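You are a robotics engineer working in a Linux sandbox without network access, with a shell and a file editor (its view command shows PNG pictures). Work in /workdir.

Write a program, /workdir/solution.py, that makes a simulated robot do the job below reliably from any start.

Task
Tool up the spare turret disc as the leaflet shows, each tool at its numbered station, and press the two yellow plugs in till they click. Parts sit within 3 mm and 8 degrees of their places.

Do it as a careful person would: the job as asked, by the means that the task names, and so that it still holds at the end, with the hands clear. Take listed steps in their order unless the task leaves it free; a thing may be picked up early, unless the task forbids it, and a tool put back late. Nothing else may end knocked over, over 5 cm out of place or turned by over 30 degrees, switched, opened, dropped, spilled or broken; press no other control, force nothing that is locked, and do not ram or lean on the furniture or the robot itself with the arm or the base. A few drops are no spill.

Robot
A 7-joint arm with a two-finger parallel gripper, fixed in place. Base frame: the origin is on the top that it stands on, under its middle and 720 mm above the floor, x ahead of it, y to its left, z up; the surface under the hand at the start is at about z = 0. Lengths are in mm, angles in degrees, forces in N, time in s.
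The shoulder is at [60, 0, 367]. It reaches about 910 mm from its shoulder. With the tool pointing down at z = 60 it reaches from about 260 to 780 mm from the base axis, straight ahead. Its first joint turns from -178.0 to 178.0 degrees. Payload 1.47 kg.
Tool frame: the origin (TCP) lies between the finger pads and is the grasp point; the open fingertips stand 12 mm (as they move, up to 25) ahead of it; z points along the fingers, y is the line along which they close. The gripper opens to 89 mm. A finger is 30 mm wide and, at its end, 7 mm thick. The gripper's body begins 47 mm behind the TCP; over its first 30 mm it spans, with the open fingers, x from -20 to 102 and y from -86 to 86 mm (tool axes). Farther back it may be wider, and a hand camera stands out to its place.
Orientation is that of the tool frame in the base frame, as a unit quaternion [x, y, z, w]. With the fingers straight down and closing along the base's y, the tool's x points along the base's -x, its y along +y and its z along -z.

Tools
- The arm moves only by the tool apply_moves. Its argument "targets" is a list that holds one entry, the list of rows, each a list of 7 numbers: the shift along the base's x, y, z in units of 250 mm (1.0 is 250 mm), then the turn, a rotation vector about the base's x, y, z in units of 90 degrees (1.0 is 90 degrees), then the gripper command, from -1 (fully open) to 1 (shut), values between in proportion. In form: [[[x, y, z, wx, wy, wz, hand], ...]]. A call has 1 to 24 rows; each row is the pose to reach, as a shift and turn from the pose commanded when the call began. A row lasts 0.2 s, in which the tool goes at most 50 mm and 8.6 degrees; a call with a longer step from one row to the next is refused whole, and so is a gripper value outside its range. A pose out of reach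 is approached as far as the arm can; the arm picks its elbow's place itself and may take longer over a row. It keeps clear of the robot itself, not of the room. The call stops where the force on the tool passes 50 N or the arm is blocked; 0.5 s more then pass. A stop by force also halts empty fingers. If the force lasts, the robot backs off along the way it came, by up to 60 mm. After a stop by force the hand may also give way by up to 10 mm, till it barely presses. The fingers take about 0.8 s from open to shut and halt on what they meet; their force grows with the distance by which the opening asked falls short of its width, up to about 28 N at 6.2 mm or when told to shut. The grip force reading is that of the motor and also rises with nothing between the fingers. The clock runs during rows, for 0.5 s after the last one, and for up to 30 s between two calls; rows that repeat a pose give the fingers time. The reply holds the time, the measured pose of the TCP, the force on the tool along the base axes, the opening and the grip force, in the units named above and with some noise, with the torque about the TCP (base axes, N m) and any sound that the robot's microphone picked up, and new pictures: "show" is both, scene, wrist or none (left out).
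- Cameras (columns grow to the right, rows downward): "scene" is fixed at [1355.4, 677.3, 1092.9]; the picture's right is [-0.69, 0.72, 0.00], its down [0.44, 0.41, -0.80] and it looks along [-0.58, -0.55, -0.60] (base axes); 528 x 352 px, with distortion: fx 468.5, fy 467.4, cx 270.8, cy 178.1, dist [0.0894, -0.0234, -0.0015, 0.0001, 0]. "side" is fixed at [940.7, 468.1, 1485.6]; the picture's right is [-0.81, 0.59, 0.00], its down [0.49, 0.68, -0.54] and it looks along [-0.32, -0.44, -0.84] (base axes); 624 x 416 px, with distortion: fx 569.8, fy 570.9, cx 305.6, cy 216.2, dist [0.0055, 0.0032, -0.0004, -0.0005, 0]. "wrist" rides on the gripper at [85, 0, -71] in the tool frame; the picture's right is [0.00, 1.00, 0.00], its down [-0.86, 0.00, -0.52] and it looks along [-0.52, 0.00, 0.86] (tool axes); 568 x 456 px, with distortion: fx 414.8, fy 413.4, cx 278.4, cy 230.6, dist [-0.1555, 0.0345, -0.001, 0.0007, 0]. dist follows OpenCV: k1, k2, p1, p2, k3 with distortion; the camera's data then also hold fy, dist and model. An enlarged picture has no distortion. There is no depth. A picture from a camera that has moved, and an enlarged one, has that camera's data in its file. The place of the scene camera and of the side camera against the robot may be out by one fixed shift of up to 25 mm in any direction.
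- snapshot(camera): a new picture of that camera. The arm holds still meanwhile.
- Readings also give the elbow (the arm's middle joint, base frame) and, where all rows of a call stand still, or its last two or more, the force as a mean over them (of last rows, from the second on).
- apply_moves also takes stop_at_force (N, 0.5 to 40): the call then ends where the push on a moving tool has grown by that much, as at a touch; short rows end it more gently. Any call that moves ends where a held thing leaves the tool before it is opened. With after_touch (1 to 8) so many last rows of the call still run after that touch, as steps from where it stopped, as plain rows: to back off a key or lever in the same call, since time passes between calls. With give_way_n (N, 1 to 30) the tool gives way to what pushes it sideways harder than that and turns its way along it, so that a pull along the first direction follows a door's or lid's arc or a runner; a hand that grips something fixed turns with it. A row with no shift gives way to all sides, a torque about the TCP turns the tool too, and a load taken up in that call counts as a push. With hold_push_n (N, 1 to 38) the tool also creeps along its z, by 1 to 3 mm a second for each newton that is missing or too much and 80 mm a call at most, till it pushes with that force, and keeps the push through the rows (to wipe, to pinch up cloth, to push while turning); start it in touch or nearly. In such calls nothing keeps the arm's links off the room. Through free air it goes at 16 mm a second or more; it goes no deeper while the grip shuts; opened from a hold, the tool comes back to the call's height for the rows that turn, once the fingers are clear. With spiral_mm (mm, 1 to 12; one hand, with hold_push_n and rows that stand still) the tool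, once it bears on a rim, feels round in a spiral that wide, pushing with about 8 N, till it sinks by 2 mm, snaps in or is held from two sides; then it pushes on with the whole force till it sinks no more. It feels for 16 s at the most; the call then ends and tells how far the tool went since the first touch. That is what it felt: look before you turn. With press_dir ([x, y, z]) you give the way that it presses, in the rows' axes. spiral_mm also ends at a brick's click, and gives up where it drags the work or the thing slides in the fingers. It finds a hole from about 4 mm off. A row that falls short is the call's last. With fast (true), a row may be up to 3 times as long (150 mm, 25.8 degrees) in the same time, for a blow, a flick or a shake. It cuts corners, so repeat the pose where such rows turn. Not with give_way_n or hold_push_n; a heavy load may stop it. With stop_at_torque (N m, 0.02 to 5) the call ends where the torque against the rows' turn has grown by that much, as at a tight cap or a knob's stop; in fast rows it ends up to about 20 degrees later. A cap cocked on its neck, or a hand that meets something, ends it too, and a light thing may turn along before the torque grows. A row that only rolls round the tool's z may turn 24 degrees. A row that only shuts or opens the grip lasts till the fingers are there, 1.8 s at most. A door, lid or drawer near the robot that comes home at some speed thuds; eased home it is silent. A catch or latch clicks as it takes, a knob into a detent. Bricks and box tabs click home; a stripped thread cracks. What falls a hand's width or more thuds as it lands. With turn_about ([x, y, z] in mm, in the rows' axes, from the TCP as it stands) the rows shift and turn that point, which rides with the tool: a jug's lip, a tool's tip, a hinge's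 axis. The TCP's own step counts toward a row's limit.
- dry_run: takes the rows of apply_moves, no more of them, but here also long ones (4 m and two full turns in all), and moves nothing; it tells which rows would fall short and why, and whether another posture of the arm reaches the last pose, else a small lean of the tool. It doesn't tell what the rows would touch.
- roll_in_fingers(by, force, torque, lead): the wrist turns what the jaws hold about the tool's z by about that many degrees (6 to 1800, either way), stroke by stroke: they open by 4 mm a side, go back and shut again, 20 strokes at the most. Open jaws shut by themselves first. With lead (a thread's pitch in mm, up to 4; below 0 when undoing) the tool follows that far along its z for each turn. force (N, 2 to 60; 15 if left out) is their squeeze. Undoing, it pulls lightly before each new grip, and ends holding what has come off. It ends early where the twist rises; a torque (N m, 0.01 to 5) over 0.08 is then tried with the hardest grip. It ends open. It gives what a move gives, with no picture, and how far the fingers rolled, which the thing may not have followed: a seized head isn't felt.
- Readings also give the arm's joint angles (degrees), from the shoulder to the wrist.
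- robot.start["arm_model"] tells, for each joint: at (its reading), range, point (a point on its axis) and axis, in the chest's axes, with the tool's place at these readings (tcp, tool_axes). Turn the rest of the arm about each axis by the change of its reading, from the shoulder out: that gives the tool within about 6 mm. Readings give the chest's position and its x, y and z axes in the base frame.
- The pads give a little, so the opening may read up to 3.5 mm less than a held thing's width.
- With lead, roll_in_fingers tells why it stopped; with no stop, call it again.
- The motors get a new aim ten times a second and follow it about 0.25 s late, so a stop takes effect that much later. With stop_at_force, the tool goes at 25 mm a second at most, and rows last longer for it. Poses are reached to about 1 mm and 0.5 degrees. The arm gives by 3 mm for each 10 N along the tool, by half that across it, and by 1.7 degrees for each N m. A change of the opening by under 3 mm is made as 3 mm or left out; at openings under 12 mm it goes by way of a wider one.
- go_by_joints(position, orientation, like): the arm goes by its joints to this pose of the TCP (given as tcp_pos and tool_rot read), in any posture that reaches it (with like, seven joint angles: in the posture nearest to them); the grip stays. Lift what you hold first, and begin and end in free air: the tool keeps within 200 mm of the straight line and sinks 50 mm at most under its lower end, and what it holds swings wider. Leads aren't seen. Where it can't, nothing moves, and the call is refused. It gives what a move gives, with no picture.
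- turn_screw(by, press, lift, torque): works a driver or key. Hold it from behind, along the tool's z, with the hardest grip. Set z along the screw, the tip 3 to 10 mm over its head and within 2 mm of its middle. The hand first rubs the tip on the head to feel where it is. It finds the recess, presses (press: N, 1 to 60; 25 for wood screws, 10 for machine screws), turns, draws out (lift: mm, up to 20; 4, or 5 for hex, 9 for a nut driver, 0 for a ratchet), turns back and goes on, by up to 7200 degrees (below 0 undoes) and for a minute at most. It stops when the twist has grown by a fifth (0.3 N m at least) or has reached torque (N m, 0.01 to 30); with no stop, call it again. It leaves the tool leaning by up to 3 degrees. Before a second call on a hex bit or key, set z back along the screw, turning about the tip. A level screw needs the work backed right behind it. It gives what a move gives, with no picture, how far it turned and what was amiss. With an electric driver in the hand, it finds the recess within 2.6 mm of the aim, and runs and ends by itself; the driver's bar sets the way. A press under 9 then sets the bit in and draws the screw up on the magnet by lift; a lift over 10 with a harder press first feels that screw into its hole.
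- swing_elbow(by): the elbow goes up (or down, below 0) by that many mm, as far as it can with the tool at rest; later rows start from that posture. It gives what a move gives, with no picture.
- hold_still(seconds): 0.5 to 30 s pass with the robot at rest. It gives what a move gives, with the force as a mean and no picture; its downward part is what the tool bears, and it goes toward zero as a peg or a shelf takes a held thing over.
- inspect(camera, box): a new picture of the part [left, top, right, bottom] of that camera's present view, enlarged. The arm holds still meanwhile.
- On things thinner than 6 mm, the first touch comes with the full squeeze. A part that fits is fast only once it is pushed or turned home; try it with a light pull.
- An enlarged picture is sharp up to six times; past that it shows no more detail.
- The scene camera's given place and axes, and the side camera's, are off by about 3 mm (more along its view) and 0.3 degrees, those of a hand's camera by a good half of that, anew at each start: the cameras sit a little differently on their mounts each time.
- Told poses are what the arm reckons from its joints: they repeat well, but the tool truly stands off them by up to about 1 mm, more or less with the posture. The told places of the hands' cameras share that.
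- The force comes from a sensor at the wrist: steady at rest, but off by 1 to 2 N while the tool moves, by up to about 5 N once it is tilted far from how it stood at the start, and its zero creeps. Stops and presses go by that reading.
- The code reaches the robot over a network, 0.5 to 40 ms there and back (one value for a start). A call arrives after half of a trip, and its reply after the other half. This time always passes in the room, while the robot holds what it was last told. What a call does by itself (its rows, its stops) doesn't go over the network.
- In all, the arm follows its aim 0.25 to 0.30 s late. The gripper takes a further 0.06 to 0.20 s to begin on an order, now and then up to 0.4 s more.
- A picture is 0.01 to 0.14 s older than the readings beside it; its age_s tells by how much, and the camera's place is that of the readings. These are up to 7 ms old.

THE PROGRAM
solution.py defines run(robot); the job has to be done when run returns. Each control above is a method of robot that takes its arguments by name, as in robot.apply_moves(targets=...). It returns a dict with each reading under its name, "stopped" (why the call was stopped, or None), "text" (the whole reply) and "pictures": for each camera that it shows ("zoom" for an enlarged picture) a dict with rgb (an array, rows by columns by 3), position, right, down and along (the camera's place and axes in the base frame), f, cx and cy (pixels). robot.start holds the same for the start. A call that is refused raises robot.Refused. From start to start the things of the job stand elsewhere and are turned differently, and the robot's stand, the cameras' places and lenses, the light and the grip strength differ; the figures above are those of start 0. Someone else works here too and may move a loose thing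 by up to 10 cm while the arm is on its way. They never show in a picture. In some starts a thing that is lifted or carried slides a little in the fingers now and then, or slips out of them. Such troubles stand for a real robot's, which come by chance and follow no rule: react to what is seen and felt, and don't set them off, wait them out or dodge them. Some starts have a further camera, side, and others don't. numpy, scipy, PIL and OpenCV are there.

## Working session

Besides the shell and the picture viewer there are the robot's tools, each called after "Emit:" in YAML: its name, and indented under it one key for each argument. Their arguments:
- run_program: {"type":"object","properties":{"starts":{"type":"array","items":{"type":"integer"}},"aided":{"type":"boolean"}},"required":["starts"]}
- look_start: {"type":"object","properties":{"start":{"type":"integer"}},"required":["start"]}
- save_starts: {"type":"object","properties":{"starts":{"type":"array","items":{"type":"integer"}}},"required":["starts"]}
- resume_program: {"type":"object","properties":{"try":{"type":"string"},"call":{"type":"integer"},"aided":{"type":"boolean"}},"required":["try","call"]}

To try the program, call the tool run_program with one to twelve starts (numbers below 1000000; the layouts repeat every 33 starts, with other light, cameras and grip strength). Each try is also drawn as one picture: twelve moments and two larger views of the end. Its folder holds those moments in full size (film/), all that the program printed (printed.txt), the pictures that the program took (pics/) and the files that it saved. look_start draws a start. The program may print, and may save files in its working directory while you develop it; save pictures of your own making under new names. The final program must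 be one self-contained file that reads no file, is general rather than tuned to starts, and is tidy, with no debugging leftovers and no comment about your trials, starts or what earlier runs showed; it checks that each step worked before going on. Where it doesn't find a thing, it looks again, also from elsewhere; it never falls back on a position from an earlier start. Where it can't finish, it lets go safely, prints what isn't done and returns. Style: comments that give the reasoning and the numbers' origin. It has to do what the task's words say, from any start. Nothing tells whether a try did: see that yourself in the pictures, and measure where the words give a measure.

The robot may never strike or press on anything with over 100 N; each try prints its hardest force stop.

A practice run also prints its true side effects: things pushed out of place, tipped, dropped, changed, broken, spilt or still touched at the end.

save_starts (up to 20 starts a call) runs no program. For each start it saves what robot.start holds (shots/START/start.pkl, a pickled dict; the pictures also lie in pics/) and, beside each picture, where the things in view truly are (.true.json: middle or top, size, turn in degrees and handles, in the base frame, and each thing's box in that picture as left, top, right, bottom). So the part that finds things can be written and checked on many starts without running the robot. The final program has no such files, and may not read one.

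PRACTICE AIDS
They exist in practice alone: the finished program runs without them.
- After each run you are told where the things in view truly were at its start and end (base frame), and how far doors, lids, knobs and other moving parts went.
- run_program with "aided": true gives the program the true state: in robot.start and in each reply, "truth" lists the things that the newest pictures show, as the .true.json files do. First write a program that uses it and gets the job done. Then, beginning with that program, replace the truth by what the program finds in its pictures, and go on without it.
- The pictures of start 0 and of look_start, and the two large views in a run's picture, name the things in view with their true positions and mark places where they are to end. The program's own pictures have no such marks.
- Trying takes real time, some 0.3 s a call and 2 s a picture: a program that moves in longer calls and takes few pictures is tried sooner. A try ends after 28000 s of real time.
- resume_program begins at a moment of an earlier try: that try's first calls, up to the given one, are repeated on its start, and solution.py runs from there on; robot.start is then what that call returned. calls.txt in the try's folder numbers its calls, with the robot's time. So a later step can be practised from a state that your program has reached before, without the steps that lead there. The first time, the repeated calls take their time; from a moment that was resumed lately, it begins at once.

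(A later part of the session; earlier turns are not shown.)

```bash
cd /workdir && cat src/10_geom.py src/20_models.py
```

```text
import itertools
import re
from dataclasses import dataclass, field
from functools import cached_property, lru_cache

import cv2
import numpy as np
from scipy.spatial.transform import Rotation, Slerp

# Lengths are in mm, angles in degrees, forces in N.  A pose is a 4x4 matrix.

# ------------------------------------------------------------------ geometry

X, Y, Z = np.eye(3)


def pose(at=(0, 0, 0), rot=np.eye(3)):
    """One pose, or a stack of them."""
    at = np.asarray(at, float)
    T = np.zeros((*np.broadcast_shapes(at.shape[:-1], rot.shape[:-2]), 4, 4))
    T[..., :3, :3], T[..., :3, 3], T[..., 3, 3] = rot, at, 1
    return T


def turn(axis, angle=1.0):
    """The rotation about `axis` by `angle` times its length; either may be a stack."""
    vector = np.asarray(axis, float) * np.asarray(angle, float)[..., None]
    return Rotation.from_rotvec(vector.reshape(-1, 3), degrees=True).as_matrix().reshape(*vector.shape, 3)


def rotation_vector(R):
    return Rotation.from_matrix(R).as_rotvec(degrees=True)


def swing(a, b):
    """The least rotation that takes the unit vector a to b."""
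    axis = np.cross(a, b)
    return turn(unit(axis) if norm(axis) > 1e-6 else Y, angle_between(a, b))


def inverse(T):
    back = np.swapaxes(T[..., :3, :3], -1, -2)
    return pose(-(back @ T[..., :3, 3:])[..., 0], back)


def place(T, points):
    """Points as the pose, or each pose of a stack, puts them."""
    points = np.asarray(points, float)
    if points.ndim == 1:
        return T[..., :3, :3] @ points + T[..., :3, 3]
    return points @ np.swapaxes(T[..., :3, :3], -1, -2) + T[..., None, :3, 3]


def nudged(T, about, twist):
    """The pose turned round the point `about` by the rotation vector twist[3:] and shifted by twist[:3]."""
    R = turn(twist[..., 3:])
    return pose(about + twist[..., :3] - (R @ about[..., None])[..., 0], R) @ T


def raised(T, by):
    return pose(np.multiply.outer(by, Z)) @ T


def norm(v):
    return np.sqrt((v * v).sum(-1))


def unit(v):
    return v / np.maximum(norm(v), 1e-9)[..., None]


def angle_between(a, b):
    return np.degrees(np.arccos(np.clip((a * b).sum(-1), -1, 1)))


def heading(v):
    return np.degrees(np.arctan2(v[..., 1], v[..., 0]))


def wrap(angle):
    return (angle + 180) % 360 - 180


def grid(*axes):
    return np.array(list(itertools.product(*axes)), float)


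def ring(radius, z, at=(0, 0), n=24):
    a = (np.arange(n) + 0.5) * 2 * np.pi / n
    return np.column_stack([at[0] + radius * np.cos(a), at[1] + radius * np.sin(a), np.full(n, z)])


def spread_directions(n):
    """Unit vectors spread evenly over the sphere, on a golden-angle spiral."""
    z, a = 1 - (2 * np.arange(n) + 1) / n, np.arange(n) * np.pi * (3 - 5 ** 0.5)
    return np.column_stack([np.sqrt(1 - z * z) * np.cos(a), np.sqrt(1 - z * z) * np.sin(a), z])


DIRECTIONS = spread_directions(160)


class Piece:
    """A convex solid: a skin over a stack of rings, each counter-clockwise from above.

    `paints` names the finish of the bottom, of each band between two rings, and of the top.
    """
    bulge = 1.0

    def __init__(self, rings, paints):
        self.rings = rings = np.asarray(rings, float)
        paints = [paints] * (len(rings) + 1) if isinstance(paints, str) else paints
        ahead = np.roll(rings, -1, axis=1)
        quads = np.stack([rings[:-1], ahead[:-1], ahead[1:], rings[1:]], axis=2)
        self.normals = unit(np.cross(ahead[1:] - rings[:-1], rings[1:] - ahead[:-1]))
        self.caps = [unit(np.cross(r[1] - r[0], r[2] - r[1])) * s for r, s in ((rings[0], -1), (rings[-1], 1))]
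        self.faces = [(rings[0][::-1], self.caps[0], paints[0]), (rings[-1], self.caps[1], paints[-1])]
        for band, normals, paint in zip(quads, self.normals, paints[1:]):
            self.faces += [(quad, normal, paint) for quad, normal in zip(band, normals)]
        self.planes = np.array([[*normal, -normal @ corners[0]] for corners, normal, _ in self.faces]).T
        self.corners = rings.reshape(-1, 3)
        self.middle = self.corners.mean(0)
        self.radius = norm(self.corners - self.middle).max()

    def distance(self, points):
        """Signed distance; too small off the edges, which errs on the safe side."""
        return (points @ self.planes[:3] + self.planes[3]).max(-1)

    def cast(self, starts, rays):
        """How many of its lengths each ray goes till it meets the piece (inf if never), and the face met."""
        rate = rays @ self.planes[:3] + 1e-12
        reach = -(starts @ self.planes[:3] + self.planes[3]) / rate
        entries = np.where(rate < 0, reach, -np.inf)
        near, far = entries.max(-1), np.where(rate > 0, reach, np.inf).min(-1)
        return np.where((near < far) & (near > 0), near, np.inf), entries.argmax(-1)

    def edges(self):
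        """Each edge's two ends and the normals of the two faces that meet there."""
        count = self.rings.shape[1]
        around = [np.tile(self.caps[0], (count, 1)), *self.normals, np.tile(self.caps[1], (count, 1))]
        for k, corners in enumerate(self.rings):
            corners = corners + (corners - corners.mean(0)) * (self.bulge - 1)
            yield from zip(corners, np.roll(corners, -1, axis=0), around[k], around[k + 1])
        for k, normals in enumerate(self.normals):
            yield from zip(self.rings[k], self.rings[k + 1], normals, np.roll(normals, 1, axis=0))


class Lathe(Piece):
    """A convex turned solid, from its outline as (radius, height) pairs."""
    bulge = 1 / np.cos(np.pi / 24)  # puts the middles of a ring's 24 sides on the true circle

    def __init__(self, outline, paints, at=(0, 0)):
        super().__init__([ring(r, z, at) for r, z in outline], paints)
        self.at = at
        outline = np.array(outline, float)
        out = unit(np.diff(outline, axis=0)[:, ::-1] * [1, -1])
        self.lines = [(*n, -n @ p) for n, p in zip(out, outline)]
        self.low, self.high = outline[0, 1], outline[-1, 1]

    def distance(self, points):
        r, z = np.hypot(points[..., 0] - self.at[0], points[..., 1] - self.at[1]), points[..., 2]
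        d = np.maximum(self.low - z, z - self.high)
        for nr, nz, offset in self.lines:
            d = np.maximum(d, nr * r + nz * z + offset)
        return d


def prism(outline, low, high, paints):
    return Piece([[(x, y, z) for x, y in outline] for z in (low, high)], paints)


def rectangle(xs, ys, z):
    return [(xs[0], ys[0], z), (xs[1], ys[0], z), (xs[1], ys[1], z), (xs[0], ys[1], z)]


def block(xs, ys, zs, paints):
    return Piece([rectangle(xs, ys, z) for z in zs], paints)


@dataclass
class Mark:
    """A round patch on an upper face: a screw head, a chamfer or, with a depth, a hole."""
    at: tuple
    radius: float
    paint: str
    depth: float = 0

    def covers(self, points):
        off = points - self.at
        return (norm(off[..., :2]) < self.radius) & (abs(off[..., 2]) < 1)


class Shape:
    """Convex pieces and marks, with the points on their edges and faces that pictures are matched to."""

    def __init__(self, pieces, marks=(), step=2.5):
        self.pieces, self.marks, self.step = pieces, marks, step
        self.corners = np.vstack([p.corners for p in pieces])
        self.middle = (self.corners.min(0) + self.corners.max(0)) / 2
        self.radius = norm(self.corners - self.middle).max()

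    def distance(self, points):
        return np.min([p.distance(points) for p in self.pieces], axis=0)

    def hidden(self, points, ways):
        """Which points the shape itself hides from someone looking back along `ways`."""
        steps = np.geomspace(1.2, 2 * self.radius, 14)
        return self.distance(points[..., None, :] + steps[:, None] * ways[..., None, :]).min(-1) < -0.25

    def marked(self, points, paints):
        for mark in self.marks:
            paints = np.where(mark.covers(points), PAINT[mark.paint], paints)
        return paints

    def surface(self, count, paints):
        """Evenly strewn points of the outside: places, normals, paints, and the area that each stands for."""
        fans = [(corners[0], b, c, normal, np.full(3, PAINT[paint])) for piece in self.pieces
                for corners, normal, paint in piece.faces if paint in paints for b, c in zip(corners[1:], corners[2:])]
        a, b, c, normals, paints = np.array(fans).transpose(1, 0, 2)
        areas = np.cumsum(norm(np.cross(b - a, c - a))) / 2
        along = (np.arange(count) + 0.5) / count * areas[-1]
        k = np.searchsorted(areas, along)
        out = np.sqrt((areas[k] - along) / np.diff(areas, prepend=0)[k])[:, None]
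        across = (np.arange(count) * 0.618034 % 1)[:, None]
        points = a[k] + out * ((b - a)[k] + across * (c - b)[k])
        keep = self.distance(points + 0.3 * normals[k]) > 0
        paints = self.marked(points, paints[k, 0].astype(int))
        return points[keep], normals[k][keep], paints[keep], areas[-1] / count

    @cached_property
    def skin(self):
        """The surface points, and for each of DIRECTIONS the area that they show to it unhidden."""
        points, normals, paints, area = self.surface(520, set(PAINT) - {"any"})
        return points, normals, paints, area * ~self.hidden(points[None], DIRECTIONS[:, None])

    @cached_property
    def shell(self):
        """Points along the edges and over the faces, about 4 mm apart, for telling what it would touch."""
        edges = [np.linspace(a, b, int(norm(b - a) / 4) + 2) for piece in self.pieces for a, b, *_ in piece.edges()]
        points = np.vstack([self.corners, *edges, self.surface(700, PAINT)[0]])
        points = points[np.unique(points // 3, axis=0, return_index=True)[1]]
        return points[self.distance(points) > -0.5]

    @cached_property
    def edge_rows(self):
        edges = [edge for piece in self.pieces if piece.faces[1][2] != "any" for edge in piece.edges()]
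        for mark in self.marks:
            rim = ring(mark.radius * Lathe.bulge, mark.at[2], mark.at)
            edges += [(a, b, Z, Z) for a, b in zip(rim, np.roll(rim, -1, axis=0))]
        rows = []
        for a, b, one, other in edges:
            length = norm(b - a)
            count = int(length / self.step + 0.71) or 1
            # Facets of a round face meet at 15 degrees; they show as an edge only in outline.
            crease = not 1e-3 < angle_between(one, other) < 20
            rows += [[*(a + (b - a) * (k + 0.5) / count), *((b - a) / length), *one, *other, crease, length / count]
                     for k in range(count)]
        return np.array(rows)

    def seen_edges(self, eye):
        """Points, directions and lengths of the edges that show from `eye`, in the shape's frame."""
        rows = self.edge_rows
        ways = unit(eye - rows[:, :3])
        one, other = (ways * rows[:, 6:9]).sum(1), (ways * rows[:, 9:12]).sum(1)
        shows = (one * other < 0) | ((rows[:, 12] > 0) & (np.maximum(one, other) > 0))
        rows, ways = rows[shows], ways[shows]
        rows = rows[~self.hidden(rows[:, :3], ways)]
        return rows[:, :3], rows[:, 3:6], rows[:, 13]


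@dataclass(eq=False)
class Body:
    """A shape at a pose.  A body that has moved is replaced by a new one."""
    shape: Shape
    pose: np.ndarray
    agreement: float = 1.0  # how well the pictures bore it out
    patches: dict = field(default_factory=dict)

    @property
    def middle(self):
        return place(self.pose, self.shape.middle)

    def patch(self, margin):
        """Its height on a 1 mm grid, widened by `margin` (narrowed if below 0), and that grid's first cell."""
        if 0 not in self.patches:
            corners = place(self.pose, self.shape.corners)[:, :2]
            low, high = np.floor(corners.min(0)).astype(int), np.ceil(corners.max(0)).astype(int) + 1
            sky = 1000.0
            starts = place(inverse(self.pose), np.dstack([*np.mgrid[low[0]:high[0], low[1]:high[1]], np.full(high - low, sky)]))
            down = -self.pose[2, :3]
            fall = np.minimum(np.min([piece.cast(starts, down)[0] for piece in self.shape.pieces], axis=0), sky)
            heights = sky - fall
            for mark in self.shape.marks:
                heights[mark.covers(starts + fall[..., None] * down)] -= mark.depth
            self.patches[0] = heights.astype(np.float32), low
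        if margin not in self.patches:
            (heights, low), pad = self.patches[0], abs(margin)
            brush = cv2.getStructuringElement(cv2.MORPH_ELLIPSE, (2 * pad + 1,) * 2)
            self.patches[margin] = (cv2.dilate if margin > 0 else cv2.erode)(np.pad(heights, pad), brush), low - pad
        return self.patches[margin]


class Relief:
    """The height of some bodies over the table.

    Near things the hand only ever moves straight up and down, so whatever is above it is clear all the way.
    """
    HALF = 1300

    def __init__(self, bodies, margin=0):
        self.heights = np.zeros((2 * self.HALF,) * 2, np.float32)
        for body in bodies:
            if body.shape.corners[:, 2].max() <= 0:
                continue  # the table itself
            patch, low = body.patch(margin)
            a, b = np.clip([low + self.HALF, low + self.HALF + patch.shape], 0, 2 * self.HALF)
            skip = np.maximum(-low - self.HALF, 0)
            there = self.heights[a[0]:b[0], a[1]:b[1]]
            np.maximum(there, patch[skip[0]:skip[0] + there.shape[0], skip[1]:skip[1] + there.shape[1]], out=there)

    def under(self, points):
        cell = np.clip(points[..., :2] + (self.HALF + 0.5), 0, 2 * self.HALF - 1).astype(int)
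        return self.heights[cell[..., 0], cell[..., 1]]

    def room(self, points):
        """How far a cloud of points, or each of a stack, can sink before it touches."""
        return (points[..., 2] - self.under(points)).min(-1)


# -------------------------------------------------- what the things look like

# Each finish as mean and spread of its colour against the table's wood (see Picture.colours):
# first as it looks when lit from above, then in shade or on a side that mirrors the table.
FINISHES = {
    "wood": [((0.0, 0.0, 0.0), (0.13, 0.02, 0.03)), ((-0.35, 0.01, -0.02), (0.22, 0.045, 0.045))],
    "alu": [((0.42, -0.19, -0.3), (0.13, 0.04, 0.025))],
    "aluside": [((-0.3, -0.13, -0.2), (0.2, 0.07, 0.06))],
    "paper": [((0.28, -0.14, -0.23), (0.15, 0.02, 0.02)), ((-0.3, -0.16, -0.24), (0.45, 0.06, 0.06))],
    "orange": [((0.0, 0.31, 0.2), (0.11, 0.08, 0.08)), ((-0.7, 0.42, 0.35), (0.28, 0.1, 0.13))],
    "slate": [((-0.14, -0.25, -0.34), (0.12, 0.025, 0.02))],
    "iron": [((-0.45, -0.33, -0.36), (0.18, 0.04, 0.03)), ((0.2, -0.2, -0.31), (0.25, 0.04, 0.03))],
    "dark": [((-0.95, -0.17, -0.27), (0.22, 0.04, 0.035))],
    "hole": [((-1.1, 0.1, 0.0), (0.28, 0.35, 0.35))],
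    "black": [((-0.65, -0.21, -0.31), (0.32, 0.035, 0.03)), ((-1.05, -0.05, -0.14), (0.16, 0.09, 0.07))],
    "steel": [((0.0, -0.21, -0.3), (0.3, 0.04, 0.03)), ((-0.4, -0.09, -0.14), (0.17, 0.055, 0.05))],
    "brass": [((0.08, -0.01, 0.45), (0.2, 0.06, 0.15)), ((-0.62, 0.11, 0.58), (0.22, 0.09, 0.17))],
    "yellow": [((0.1, -0.06, 0.55), (0.13, 0.06, 0.17)), ((-0.3, 0.05, 1.0), (0.25, 0.07, 0.3))],
    "any": [],
}
PAINT = {name: k for k, name in enumerate(FINISHES)}

# All sizes below were measured with the hand's camera and by touch.

DISC_TOP = 50.0
STATION_RADIUS, PIN_RADIUS, NUMBER_RADIUS = 90.0, 107.0, 53.0


def on_disc(station, radius=STATION_RADIUS):
    """Stations count anticlockwise from the disc's x axis."""
    return turn(Z, 45 * (station - 1)) @ (radius, 0, DISC_TOP)


DISC = Shape([block((-114, 114), (-114, 114), (0, 8), "iron"),
              Piece([ring(135, z, n=8) for z in (8, DISC_TOP)], ["aluside", "aluside", "alu"]),
              Lathe([(36.3, DISC_TOP), (36.3, 54.2)], "alu")],
             [Mark(on_disc(k), 8.8, "any", 30) for k in range(1, 9)]
             + [Mark(on_disc(k, PIN_RADIUS), 3.5, "any", 10) for k in (2, 6)], step=6)
HOLDER_RACK = Shape([block((-128, 128), (-75.5, 75.5), (0, 36), "orange")],
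                    [Mark((x, y, 36), 9, "hole", 30) for x in (-99, -33, 33, 99) for y in (-40, 40)]
                    + [Mark((x, 57 * np.sign(x), 36), 3.5, "any", 10) for x in (-99, -33, 33, 99)], step=6)
TOOL_RACK = Shape([block((-108, 108), (-62, 62), (0, 32), ["dark", "dark", "slate"])],
                  [Mark((x, y, 32), r, "hole", 26.5) for x in (-84, -28, 28, 84) for y, r in ((-36, 6.8), (36, 10.8))],
                  step=6)


def sign_board(half_width, foot, back, top, depth, toe):
    """A printed board that faces along y and leans back, with the room that its stand takes."""
    xs = (-half_width, half_width)
    return Shape([Piece([rectangle(xs, (-3, 0), foot), rectangle(xs, (-back - 3, -back), top)], "paper"),
                  Piece([rectangle(xs, (-depth, -4), 0), rectangle(xs, (-back - 5, -back - 4), top - 2)], "any"),
                  block(xs, (-depth, toe), (0, foot), "any")], step=8)


LEAFLET = sign_board(210, 1, 152, 265, 193, 0)
TOOL_LIST = sign_board(125, 15, 107, 230, 125, 15)

# The plate and foot that the arm stands on, in the base frame.
MOUNT = Shape([block((-148, 139), (-134, 221), (0, 102), "any"), Lathe([(66, 100), (66, 400)], "any", (60, 0))])


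@dataclass(eq=False)
class Hold:
    """Two opposite sides that the pads can take, with points half-way between the places that they touch."""
    axis: np.ndarray
    width: float
    points: np.ndarray


def round_hold(radius, low, high):
    return Hold(Y, 2 * radius, grid([0], [0], np.arange(low + 0.5, high)))


def end_hold(length, radius):
    return Hold(Z, length, ring(radius, length / 2))


class Kind(Shape):
    """A kind of loose part.  Its origin is at its foot and z runs along its axis.

    `rests` are the directions that point up when it lies or leans, as (tilt from z, heading).
    """

    def __init__(self, name, paint, pieces, marks=(), *, holds, rests, turned=True):
        super().__init__(pieces, marks)
        self.name, self.paint, self.holds, self.turned = name, paint, holds, turned
        self.rests = [swing(turn(Z, toward) @ turn(Y, tilt) @ Z, Z) for tilt, toward in [(0, 0), *rests]]
        self.length = self.corners[:, 2].max()

    def oddness(self, poses):
        """The share of its evidence that a pose forfeits: most parts stand upright, and few are between rests."""
        off = angle_between(poses[:, None, 2, :3], np.array(self.rests)[:, 2]) if not self.turned else abs(
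            angle_between(poses[:, None, 2, :3], Z) - angle_between(np.array(self.rests)[:, 2], Z))
        return 0.06 * (off[:, 0] > 20) + np.minimum(off.min(1), 10) / 200


def drill(name, paint, length, point):
    return Kind(name, paint, [Lathe([(5, 0), (6, 1), (6, length - point), (1, length)], paint)],
                holds=[round_hold(6, 1, length - point)], rests=[(90, 0)])


SHANK = Lathe([(6.5, 0), (8, 1.5), (8, 30)], "steel")
PLUG = Kind("plug", "yellow",
            [Lathe([(7, 0), (8, 1), (8, 14)], "yellow"), Lathe([(16, 14), (16, 18)], "yellow"),
             Lathe([(9, 18), (9, 33), (8, 34)], "yellow")],
            holds=[round_hold(9, 18, 33), round_hold(16, 14, 18), round_hold(8, 1, 14)],
            rests=[(60, 0), (115, 0), (180, 0)])
SQUARE = Kind("square holder", "black",
              [SHANK, block((-20, 22), (-18, 18), (30, 64), "black"), Lathe([(3, 22), (3, 30)], "steel", (17, 0)),
               block((22, 44.5), (-5.8, 5.8), (50, 62), "steel"),
               prism([(35, 0), (42.5, -4.5), (50, 0), (42.5, 4.5)], 62, 65, "brass")],
              [Mark((x, 0, 64), 4.2, "steel") for x in (-9.5, 9.5)],
              holds=[Hold(Y, 36, grid(range(-19, 22, 4), [0], range(31, 64, 4))),
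                     Hold(X, 42, grid([1], range(-16, 17, 4), range(31, 64, 4)))],
              rests=[(90, 0), (90, 90), (90, -90), (54, 180), (180, 0)], turned=False)
ROUND = Kind("round holder", "black",
             [SHANK, Lathe([(20, 30), (20, 62.5), (18.5, 64)], ["black", "black", "steel", "black"])],
             [Mark((0, 0, 64), 11.8, "steel"), Mark((0, 0, 64), 10.3, "black", 28)],
             holds=[round_hold(20, 30, 62), round_hold(8, 2, 30)], rests=[(40, 0), (90, 0), (180, 0)])
SLEEVE = Kind("sleeve", "brass",
              [Lathe([(9, 0), (10, 1), (10, 26)], "brass"), Lathe([(14, 26), (14, 37), (13, 38)], "brass")],
              [Mark((0, 0, 38), 6.6, "hole", 40)],
              holds=[round_hold(14, 26, 37), round_hold(10, 1, 26), end_hold(38, 8)], rests=[(81, 0), (180, 0)])
COUNTERSINK = Kind("countersink", "steel",
                   [Lathe([(5, 0), (6, 1), (6, 64)], "steel"),
                    Lathe([(6, 64), (12.5, 67), (12.5, 73), (0.3, 87)], "steel")],
                   holds=[round_hold(12.5, 67, 73), round_hold(6, 1, 64)], rests=[(84, 0)])
SPOT_DRILL = drill("spot drill", "steel", 79, 6)
TAP = drill("thread tap", "black", 102, 3)
TWIST_DRILL = drill("twist drill", "brass", 121, 4)
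KINDS = [PLUG, SQUARE, ROUND, SLEEVE, COUNTERSINK, SPOT_DRILL, TAP, TWIST_DRILL]


@lru_cache
def hand_shape(gap):
    """The gripper at this opening, in the tool frame, up to the wrist; all but the fingers 3 mm too large."""
    tip = finger_tip(gap)
    inner, closed = gap / 2, 89 - gap
    knuckle_y, knuckle_z = 86 - 0.35 * closed, -68 + 0.38 * closed
    pieces = [block((-28, 28), (-54, 54), (-75, -44), "any"), block((-40, 40), (-54, 54), (-155, -72), "any"),
              Piece([ring(47, z, n=8) for z in (-290, -155)], "any"), block((-59, -32), (-25, 25), (-121, -77), "any"),
              block((72, 111), (-16, 16), (-102, -62), "any"), block((35, 88), (-16, 16), (-128, -82), "any")]
    for side in (1, -1):
        def span(a, b):
            return sorted((side * a, side * b))
        pieces += [block((-15, 15), span(inner, inner + 7), (tip - 38, tip), "any"),
                   block((-11, 11), span(inner + 7, inner + 14.5), (tip - 50, tip - 8), "any"),
                   Piece([rectangle((-14, 14), span(20, knuckle_y), knuckle_z - 8),
                          rectangle((-14, 14), span(inner + 3, inner + 20), tip - 38)], "any")]
    return Shape(pieces)


def finger_tip(gap):
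    """How far the tips stand ahead of the TCP: the fingers swing on 55 mm links."""
    return np.sqrt(55 ** 2 - (35.5 - (89 - gap) / 2) ** 2) - 30


def open_pads():
    """The pads of the open hand, in the tool frame; all is masked but the two edges that stand against the bench."""
    pieces = []
    for side in (1, -1):
        pieces += [block((-14.6, 15), sorted((side * 44.5, side * 46)), (-25, 10.85), "black"),
                   block((-14.59, 15), sorted((side * 45, side * 52)), (-34, 10.84), "any"),
                   block((10, 17), sorted((side * 43, side * 52)), (-34, 13), "any"),
                   block((-17, 17), sorted((side * 43, side * 52)), (-34, -19), "any")]
    return Shape(pieces, step=1.5)
```

```bash
cd /workdir && cat src/30_vision.py
```

```text
# -------------------------------------------------------------------- seeing

CAMERA_MOUNT = pose((85, 0, -71), turn(Y, -31) @ turn(Z, 90))  # as told; axes: right, down, along


class Camera:
    """The hand camera's lens, and what has been learnt of it: its true seat, and the colour of wood."""

    def __init__(self, shot):
        self.height, self.width = shot["rgb"].shape[:2]
        self.f, self.centre = np.array([shot["f"], shot.get("fy", shot["f"])]), np.array([shot["cx"], shot["cy"]])
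        self.dist = np.array(shot.get("dist", np.zeros(5)), float)
        pixels = np.dstack(np.meshgrid(np.arange(self.width), np.arange(self.height))).reshape(-1, 1, 2)
        lens = np.array([[self.f[0], 0, self.centre[0]], [0, self.f[1], self.centre[1]], [0, 0, 1]])
        flat = cv2.undistortPointsIter(pixels.astype(float), lens, self.dist, None, None, (cv2.TERM_CRITERIA_COUNT, 20, 0))
        self.rays = np.dstack([flat.reshape(self.height, self.width, 2), np.ones((self.height, self.width))])
        self.seat = np.eye(4)
        self.wood = np.array([5.1, 0.18, 0.38])

    def project(self, points):
        """Pixels of points in the camera's frame; what is behind it lands far outside."""
        depth = np.maximum(points[..., 2], 1.0)
        x, y = points[..., 0] / depth, points[..., 1] / depth
        k1, k2, p1, p2, k3 = self.dist
        r2 = np.minimum(x * x + y * y, 2.0)
        scale = 1 + r2 * (k1 + r2 * (k2 + r2 * k3)) + 2 * (p1 * y + p2 * x)
        return np.stack([(x * scale + p2 * r2) * self.f[0] + self.centre[0],
                         (y * scale + p1 * r2) * self.f[1] + self.centre[1]], -1)


class Picture:
    """A picture of the hand camera, with the hand as it then stood."""

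    def __init__(self, camera, shot, gap):
        self.camera, self.rgb = camera, shot["rgb"]
        axes = np.column_stack([shot["right"], shot["down"], shot["along"]])
        self.told = pose(shot["position"], Rotation.from_matrix(axes).as_matrix())
        self.hand = Body(hand_shape(round(gap)), self.told @ inverse(CAMERA_MOUNT))
        self.smooth = cv2.GaussianBlur(self.rgb.astype(np.float32), (0, 0), 0.8)
        # Brightness, red against green and green against blue, as logarithms; the 20 damps grain in the dark.
        r, g, b = np.moveaxis(np.log(self.smooth + 20), 2, 0)
        colours = np.dstack([(r + g + b) / 3, r - g, g - b])
        # Exposure and white balance float, so colours are taken against the table's wood.
        some = colours[::4, ::4].reshape(-1, 3)
        for width in (1.0, 0.5):
            wooden = (abs(some - camera.wood) < width * np.array([0.6, 0.15, 0.22])).all(1)
            if wooden.mean() > 0.04:
                camera.wood = np.median(some[wooden], axis=0)
        self.colours = (colours - camera.wood).astype(np.float32)

    @property
    def pose(self):
        return self.told @ self.camera.seat

    @property
    def eye(self):
        return self.pose[:3, 3]

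    def pixels(self, points):
        return self.camera.project(place(inverse(self.pose), points))


def likelihoods(colours):
    """Log density of each finish at each colour, over a floor that stands for glints and stray things."""
    fits = np.full((len(FINISHES), *colours.shape[:-1]), -1.5, np.float32)
    for fit, looks in zip(fits, FINISHES.values()):
        for mean, spread in looks:
            off = (colours - np.float32(mean)) / np.float32(spread)
            np.maximum(fit, -0.5 * np.einsum("...k,...k", off, off) - np.float32(np.log(spread).sum()), out=fit)
    return fits


class Window:
    """A picture, or its part round a place, beside what the known bodies would show there.

    `gain[paint]` tells for each pixel how much better that paint explains it than they do.
    """

    def __init__(self, picture, bodies, about=None, radius=0, cells=150):
        self.picture, camera = picture, picture.camera
        low, high = np.zeros(2), np.array([camera.width, camera.height])
        if about is not None:
            ball = picture.pixels(about + radius * DIRECTIONS)
            low, high = np.clip(ball.min(0), 0, high - 1), np.clip(ball.max(0), 1, high)
        self.range = 1.0 if about is None else norm(about - picture.eye)
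        self.stride = int(np.ceil((high - low).max() / cells))
        self.low = low.astype(int)
        cut = tuple(slice(a, int(np.ceil(b)), self.stride) for a, b in zip(self.low[::-1], high[::-1]))
        self.rays = camera.rays[cut] @ picture.pose[:3, :3].T
        self.size = np.array(self.rays.shape[1::-1])
        self.depth = np.full(self.rays.shape[:2], 1e5)
        self.paint = np.full(self.rays.shape[:2], PAINT["any"])
        for body in [picture.hand, *bodies]:
            self._draw(body)
        self.colours = picture.colours[cut]
        # Where two paints meet, the pixels are a blend and tell nothing.
        labels, brush = self.paint.astype(np.uint8), np.ones((3 if self.stride > 1 else 4,) * 2)
        self.telling = ((cv2.erode(labels, brush) == cv2.dilate(labels, brush)) & (labels != PAINT["any"])).ravel()

    def _draw(self, body):
        eye, rays = place(inverse(body.pose), self.picture.eye), self.rays @ body.pose[:3, :3]
        ways = unit(rays)
        for piece in body.shape.pieces:
            to = piece.middle - eye
            near = to @ to - np.maximum(ways @ to, 0) ** 2 < piece.radius ** 2
            if near.any():
                depth, face = piece.cast(eye, rays[near])
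                front = depth < self.depth[near]
                near[near] = front
                paints = np.array([PAINT[paint] for *_, paint in piece.faces])[face[front]]
                self.depth[near] = depth[front]
                self.paint[near] = body.shape.marked(eye + depth[front, None] * rays[near], paints)

    @cached_property
    def gain(self):
        fits = likelihoods(self.colours)
        known = np.take_along_axis(fits, self.paint[None], 0)
        # Each paint is judged by how far it falls short of the best, and by no more than a factor of e**4.
        floor = np.maximum(known, fits[[PAINT[kind.paint] for kind in KINDS]].max(0)) - 4
        gain = np.minimum(np.maximum(fits, floor) - np.maximum(known, floor), 4) / 4
        gain[PAINT["any"]] = 0
        return gain.reshape(len(gain), -1) * self.telling

    def look_up(self, points):
        """For points in the camera's frame: their cells, and which of them lie open to view."""
        cell = np.rint((self.picture.camera.project(points) - self.low) / self.stride).astype(int)
        inside = ((cell >= 0) & (cell < self.size)).all(-1)
        index = (cell[..., 1] * self.size[0] + cell[..., 0]) * inside
        return index, inside & (points[..., 2] < self.depth.ravel()[index] + 4)


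def windows_on(pictures, bodies, about, radius, most=5):
    """Windows round a place, of the pictures that show most of it."""
    def shown(picture):
        ball = picture.pixels(about + 0.5 * radius * DIRECTIONS)
        return ((ball > 0) & (ball < picture.rgb.shape[1::-1])).all(1).mean()

    windows = [Window(picture, bodies, about, radius) for picture in pictures if shown(picture) > 0.25]
    core = about + 0.4 * radius * DIRECTIONS
    core[:, 2] = abs(core[:, 2])

    def worth(window):
        index, shows = window.look_up(place(inverse(window.picture.pose), core))
        return (shows & window.telling[index]).mean() / norm(window.picture.eye - about)

    return sorted(windows, key=worth, reverse=True)[:most]


def evidence(shape, poses, windows, every=1):
    """For each pose: the area (mm2, summed over the windows) that speaks for it less the area that
    speaks against it, and the whole area that was in view."""
    points, normals, paints, areas = shape.skin
    points, normals, paints = points[::every], normals[::every], paints[::every]
    total, seen = np.zeros((2, len(poses)))
    back = inverse(poses)
    for window in windows:
        eye = place(back, window.picture.eye)
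        facing = (eye @ normals.T - (points * normals).sum(1)) / norm(eye - shape.middle)[:, None]
        shown = areas[((eye - shape.middle) @ DIRECTIONS.T).argmax(1), ::every] * np.maximum(facing, 0) * every
        k, j = np.nonzero(shown * (paints != PAINT["any"]))
        seen_at = place(inverse(window.picture.pose) @ poses, points)[k, j]
        index, shows = window.look_up(seen_at)
        weight = shown[k, j] * (window.range / norm(seen_at)) ** 2 * (shows & window.telling[index])
        total += np.bincount(k, weight * window.gain[paints[j], index], len(poses))
        seen += np.bincount(k, weight, len(poses))
    return total, seen


def agreement_of(body, windows):
    """The share of the body's seen area that speaks for it (below 0: against it), and that area."""
    total, seen = evidence(body.shape, body.pose[None], windows)
    return total[0] / (seen[0] + 1), seen[0]


def as_matrix(spread):
    return np.diag(spread) if np.ndim(spread) == 1 else spread


def climb(shape, seeds, windows, spread, settle=lambda poses: poses, oddness=lambda poses: 0):
    """Random hill climbing from several poses at once, in ever smaller steps; the weaker ones drop out.

    `spread` is the first size of the steps (see fit_edges); `settle` sets poses down.
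    Returns the best pose, its evidence, and the share of its area that agrees.
    """
    random = np.random.default_rng(0)
    for size in np.geomspace(1, 0.12, 9):
        steps = random.normal(size=(len(seeds), 28, 6)) * size
        steps[:, 0] = 0
        steps[:, 1:10, 3:] = 0
        steps = steps @ as_matrix(spread).T
        tries = settle(nudged(seeds[:, None], place(seeds, shape.middle)[:, None], steps).reshape(-1, 4, 4))
        total, seen = evidence(shape, tries, windows, 2 if size > 0.4 else 1)
        total -= oddness(tries) * abs(total)
        best = total.reshape(len(seeds), -1).argmax(1) + 28 * np.arange(len(seeds))
        best = best[np.argsort(-total[best])][:max(2, len(seeds) * 3 // 4)]
        seeds = tries[best]
    return seeds[0], total[best[0]], total[best[0]] / (seen[best[0]] + 1)


def edge_terms(body, window, reach):
    """Matches the body's edges to colour steps up to `reach` pixels to their side.

    Returns the pixels that each edge point should move, its weight, the point in the camera's
    frame, and how many pixels a shift of the point by 1 mm along each axis is worth.
    """
    picture, project = window.picture, window.picture.camera.project
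    points, ways, lengths = body.shape.seen_edges(place(inverse(body.pose), picture.eye))
    to_camera = inverse(picture.pose) @ body.pose
    points, ways = place(to_camera, points), ways @ to_camera[:3, :3].T
    pixels = project(points)
    along = project(points + 0.1 * ways) - pixels
    across = unit(along)[:, ::-1] * [1, -1]
    keep = np.ones(len(points), bool)
    for side in (-1, 1):  # both sides of the edge must be clear of the fingers and of nearer things
        aside = np.column_stack([across, 0 * lengths]) * points[:, 2:] * side * (reach + 2) / picture.camera.f[0]
        keep &= window.look_up((points + aside) * (1 - 8 / points[:, 2:]))[1]
    keep &= window.look_up(points)[1]
    points, pixels, across, spans = points[keep], pixels[keep], across[keep], (10 * norm(along) * lengths)[keep]
    if not keep.any():
        return spans, spans, points, points
    steps = np.arange(-reach - 1.5, reach + 1.6, 0.5)
    profile = 0
    for beside in (-1, 0, 1):
        spots = np.float32(pixels[:, None] + steps[:, None] * across[:, None] + beside * across[:, None, ::-1] * [1, -1])
        profile += cv2.remap(picture.smooth, spots[..., 0], spots[..., 1], cv2.INTER_LINEAR, None, cv2.BORDER_REPLICATE) / 3
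    rise, steps = norm(profile[:, 2:] - profile[:, :-2]), steps[2:-2]
    before, here, after = rise[:, :-2], rise[:, 1:-1], rise[:, 2:]
    contrast = here * (here >= before) * (here >= after) / (profile[:, 2:-2].mean(-1) + 40)
    best = np.arange(len(rise)), (np.minimum(contrast, 0.18) * np.exp(-(steps / (0.85 * reach)) ** 2)).argmax(1)
    bend = np.minimum(before[best] - 2 * here[best] + after[best], -1e-6)
    moves = steps[best[1]] + np.clip(0.25 * (before[best] - after[best]) / bend, -0.25, 0.25)
    weights = np.clip((contrast[best] - 0.02) / 0.07, 0, 1) * np.minimum(spans / 4, 1)
    rates = np.column_stack([((project(points + 0.1 * axis) - pixels) * across).sum(1) * 10 for axis in (X, Y, Z)])
    return moves, weights, points, rates


def fit_edges(body, windows, spread, reaches=(6, 4, 3, 2, 2), seat_spread=(0,) * 6):
    """Moves the body till its edges lie on those of the pictures (Gauss-Newton with a robust loss).

    `spread` is how far it is expected to move along and about the base's axes, or a 6x6 matrix
    whose columns are such moves.  With `seat_spread` the camera's seat is corrected as well.
    Returns the fitted body, the share of clear edges that match, and the pose's 6x6 covariance.
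    """
    camera = windows[0].picture.camera
    freedom = np.zeros((12, 12))
    freedom[:6, :6] = as_matrix(spread)
    freedom[6:, 6:] = as_matrix(seat_spread)
    gone = np.zeros(12)
    for reach in reaches:
        terms = []
        for window in windows:
            moves, weights, points, rates = edge_terms(body, window, reach)
            R = window.picture.pose[:3, :3]
            levers = place(window.picture.pose, points) - body.middle
            terms.append(np.column_stack([moves, weights, rates @ R.T, np.radians(np.cross(levers, rates @ R.T)),
                                          -rates, -np.radians(np.cross(points, rates))]))
        terms = np.vstack(terms)
        moves, weights, J = terms[:, 0], terms[:, 1], terms[:, 2:] @ freedom
        step = np.zeros(12)
        for _ in range(6):
            # Neighbouring points err alike, so each counts as a measurement good to 1.5 pixels only.
            trust = weights / (1 + ((moves - J @ step) / (0.3 * reach)) ** 2) / 1.5 ** 2
            doubt = np.linalg.inv(J.T @ (J * trust[:, None]) + np.eye(12))
            step = doubt @ (J.T @ (trust * moves) - gone)
        gone += step
        twist = freedom @ step
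        body = Body(body.shape, nudged(body.pose, body.middle, twist[:6]))
        camera.seat = camera.seat @ pose(twist[6:9], turn(twist[9:]))
    matched = weights @ (abs(moves - J @ step) < 0.8) / max(len(weights), 1)
    return body, matched, (freedom @ doubt @ freedom.T)[:6, :6]


def seat_camera(pictures, body, windows_for):
    """Finds how the camera truly sits on the hand, and returns the body fitted with that.

    The open fingers tell its shift.  A body seen with the hand turned several ways tells its tilt.
    """
    camera, pads, seats = pictures[0].camera, open_pads(), []
    for picture in pictures:
        camera.seat = np.eye(4)
        fit_edges(Body(pads, picture.hand.pose), [Window(picture, [])], np.zeros(6), (16, 12, 8, 5, 3, 2), (3, 3, 6, 0, 0, 0))
        seats.append(camera.seat)
    camera.seat = np.median(seats, axis=0)
    tilts = np.zeros((6, 6))  # about the finger tips, which so stay where they were seen
    tilts[:, 3:] = 0.3 * np.vstack([np.radians(np.cross(place(inverse(CAMERA_MOUNT), (-15, 0, 10)), np.eye(3))).T, np.eye(3)])
    return fit_edges(body, windows_for(), (3, 3, 1, 0, 0, 2), (10, 8, 6, 4, 3, 2, 2), tilts)[0]


def plan_view(windows, cells, height):
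    """Each paint's mean gain over a grid of places at that height."""
    points = np.dstack([cells, np.full(cells.shape[:2], height)])
    total, count = np.zeros((len(FINISHES), *cells.shape[:2]), np.float32), np.full(cells.shape[:2], 0.7, np.float32)
    for window in windows:
        index, shows = window.look_up(place(inverse(window.picture.pose), points))
        shows &= window.telling[index]
        total[:, shows] += window.gain[:, index[shows]]
        count += shows
    return total / count


def cells_over(low, high, step):
    return np.dstack(np.meshgrid(np.arange(low[0], high[0], step), np.arange(low[1], high[1], step), indexing="ij"))


def peaks(values, cells, least):
    """Places where the values are greatest in their neighbourhood, the greatest first."""
    top = (values >= cv2.dilate(values, np.ones((7, 7)))) & (values > least)
    return cells[top][np.argsort(-values[top])]
```

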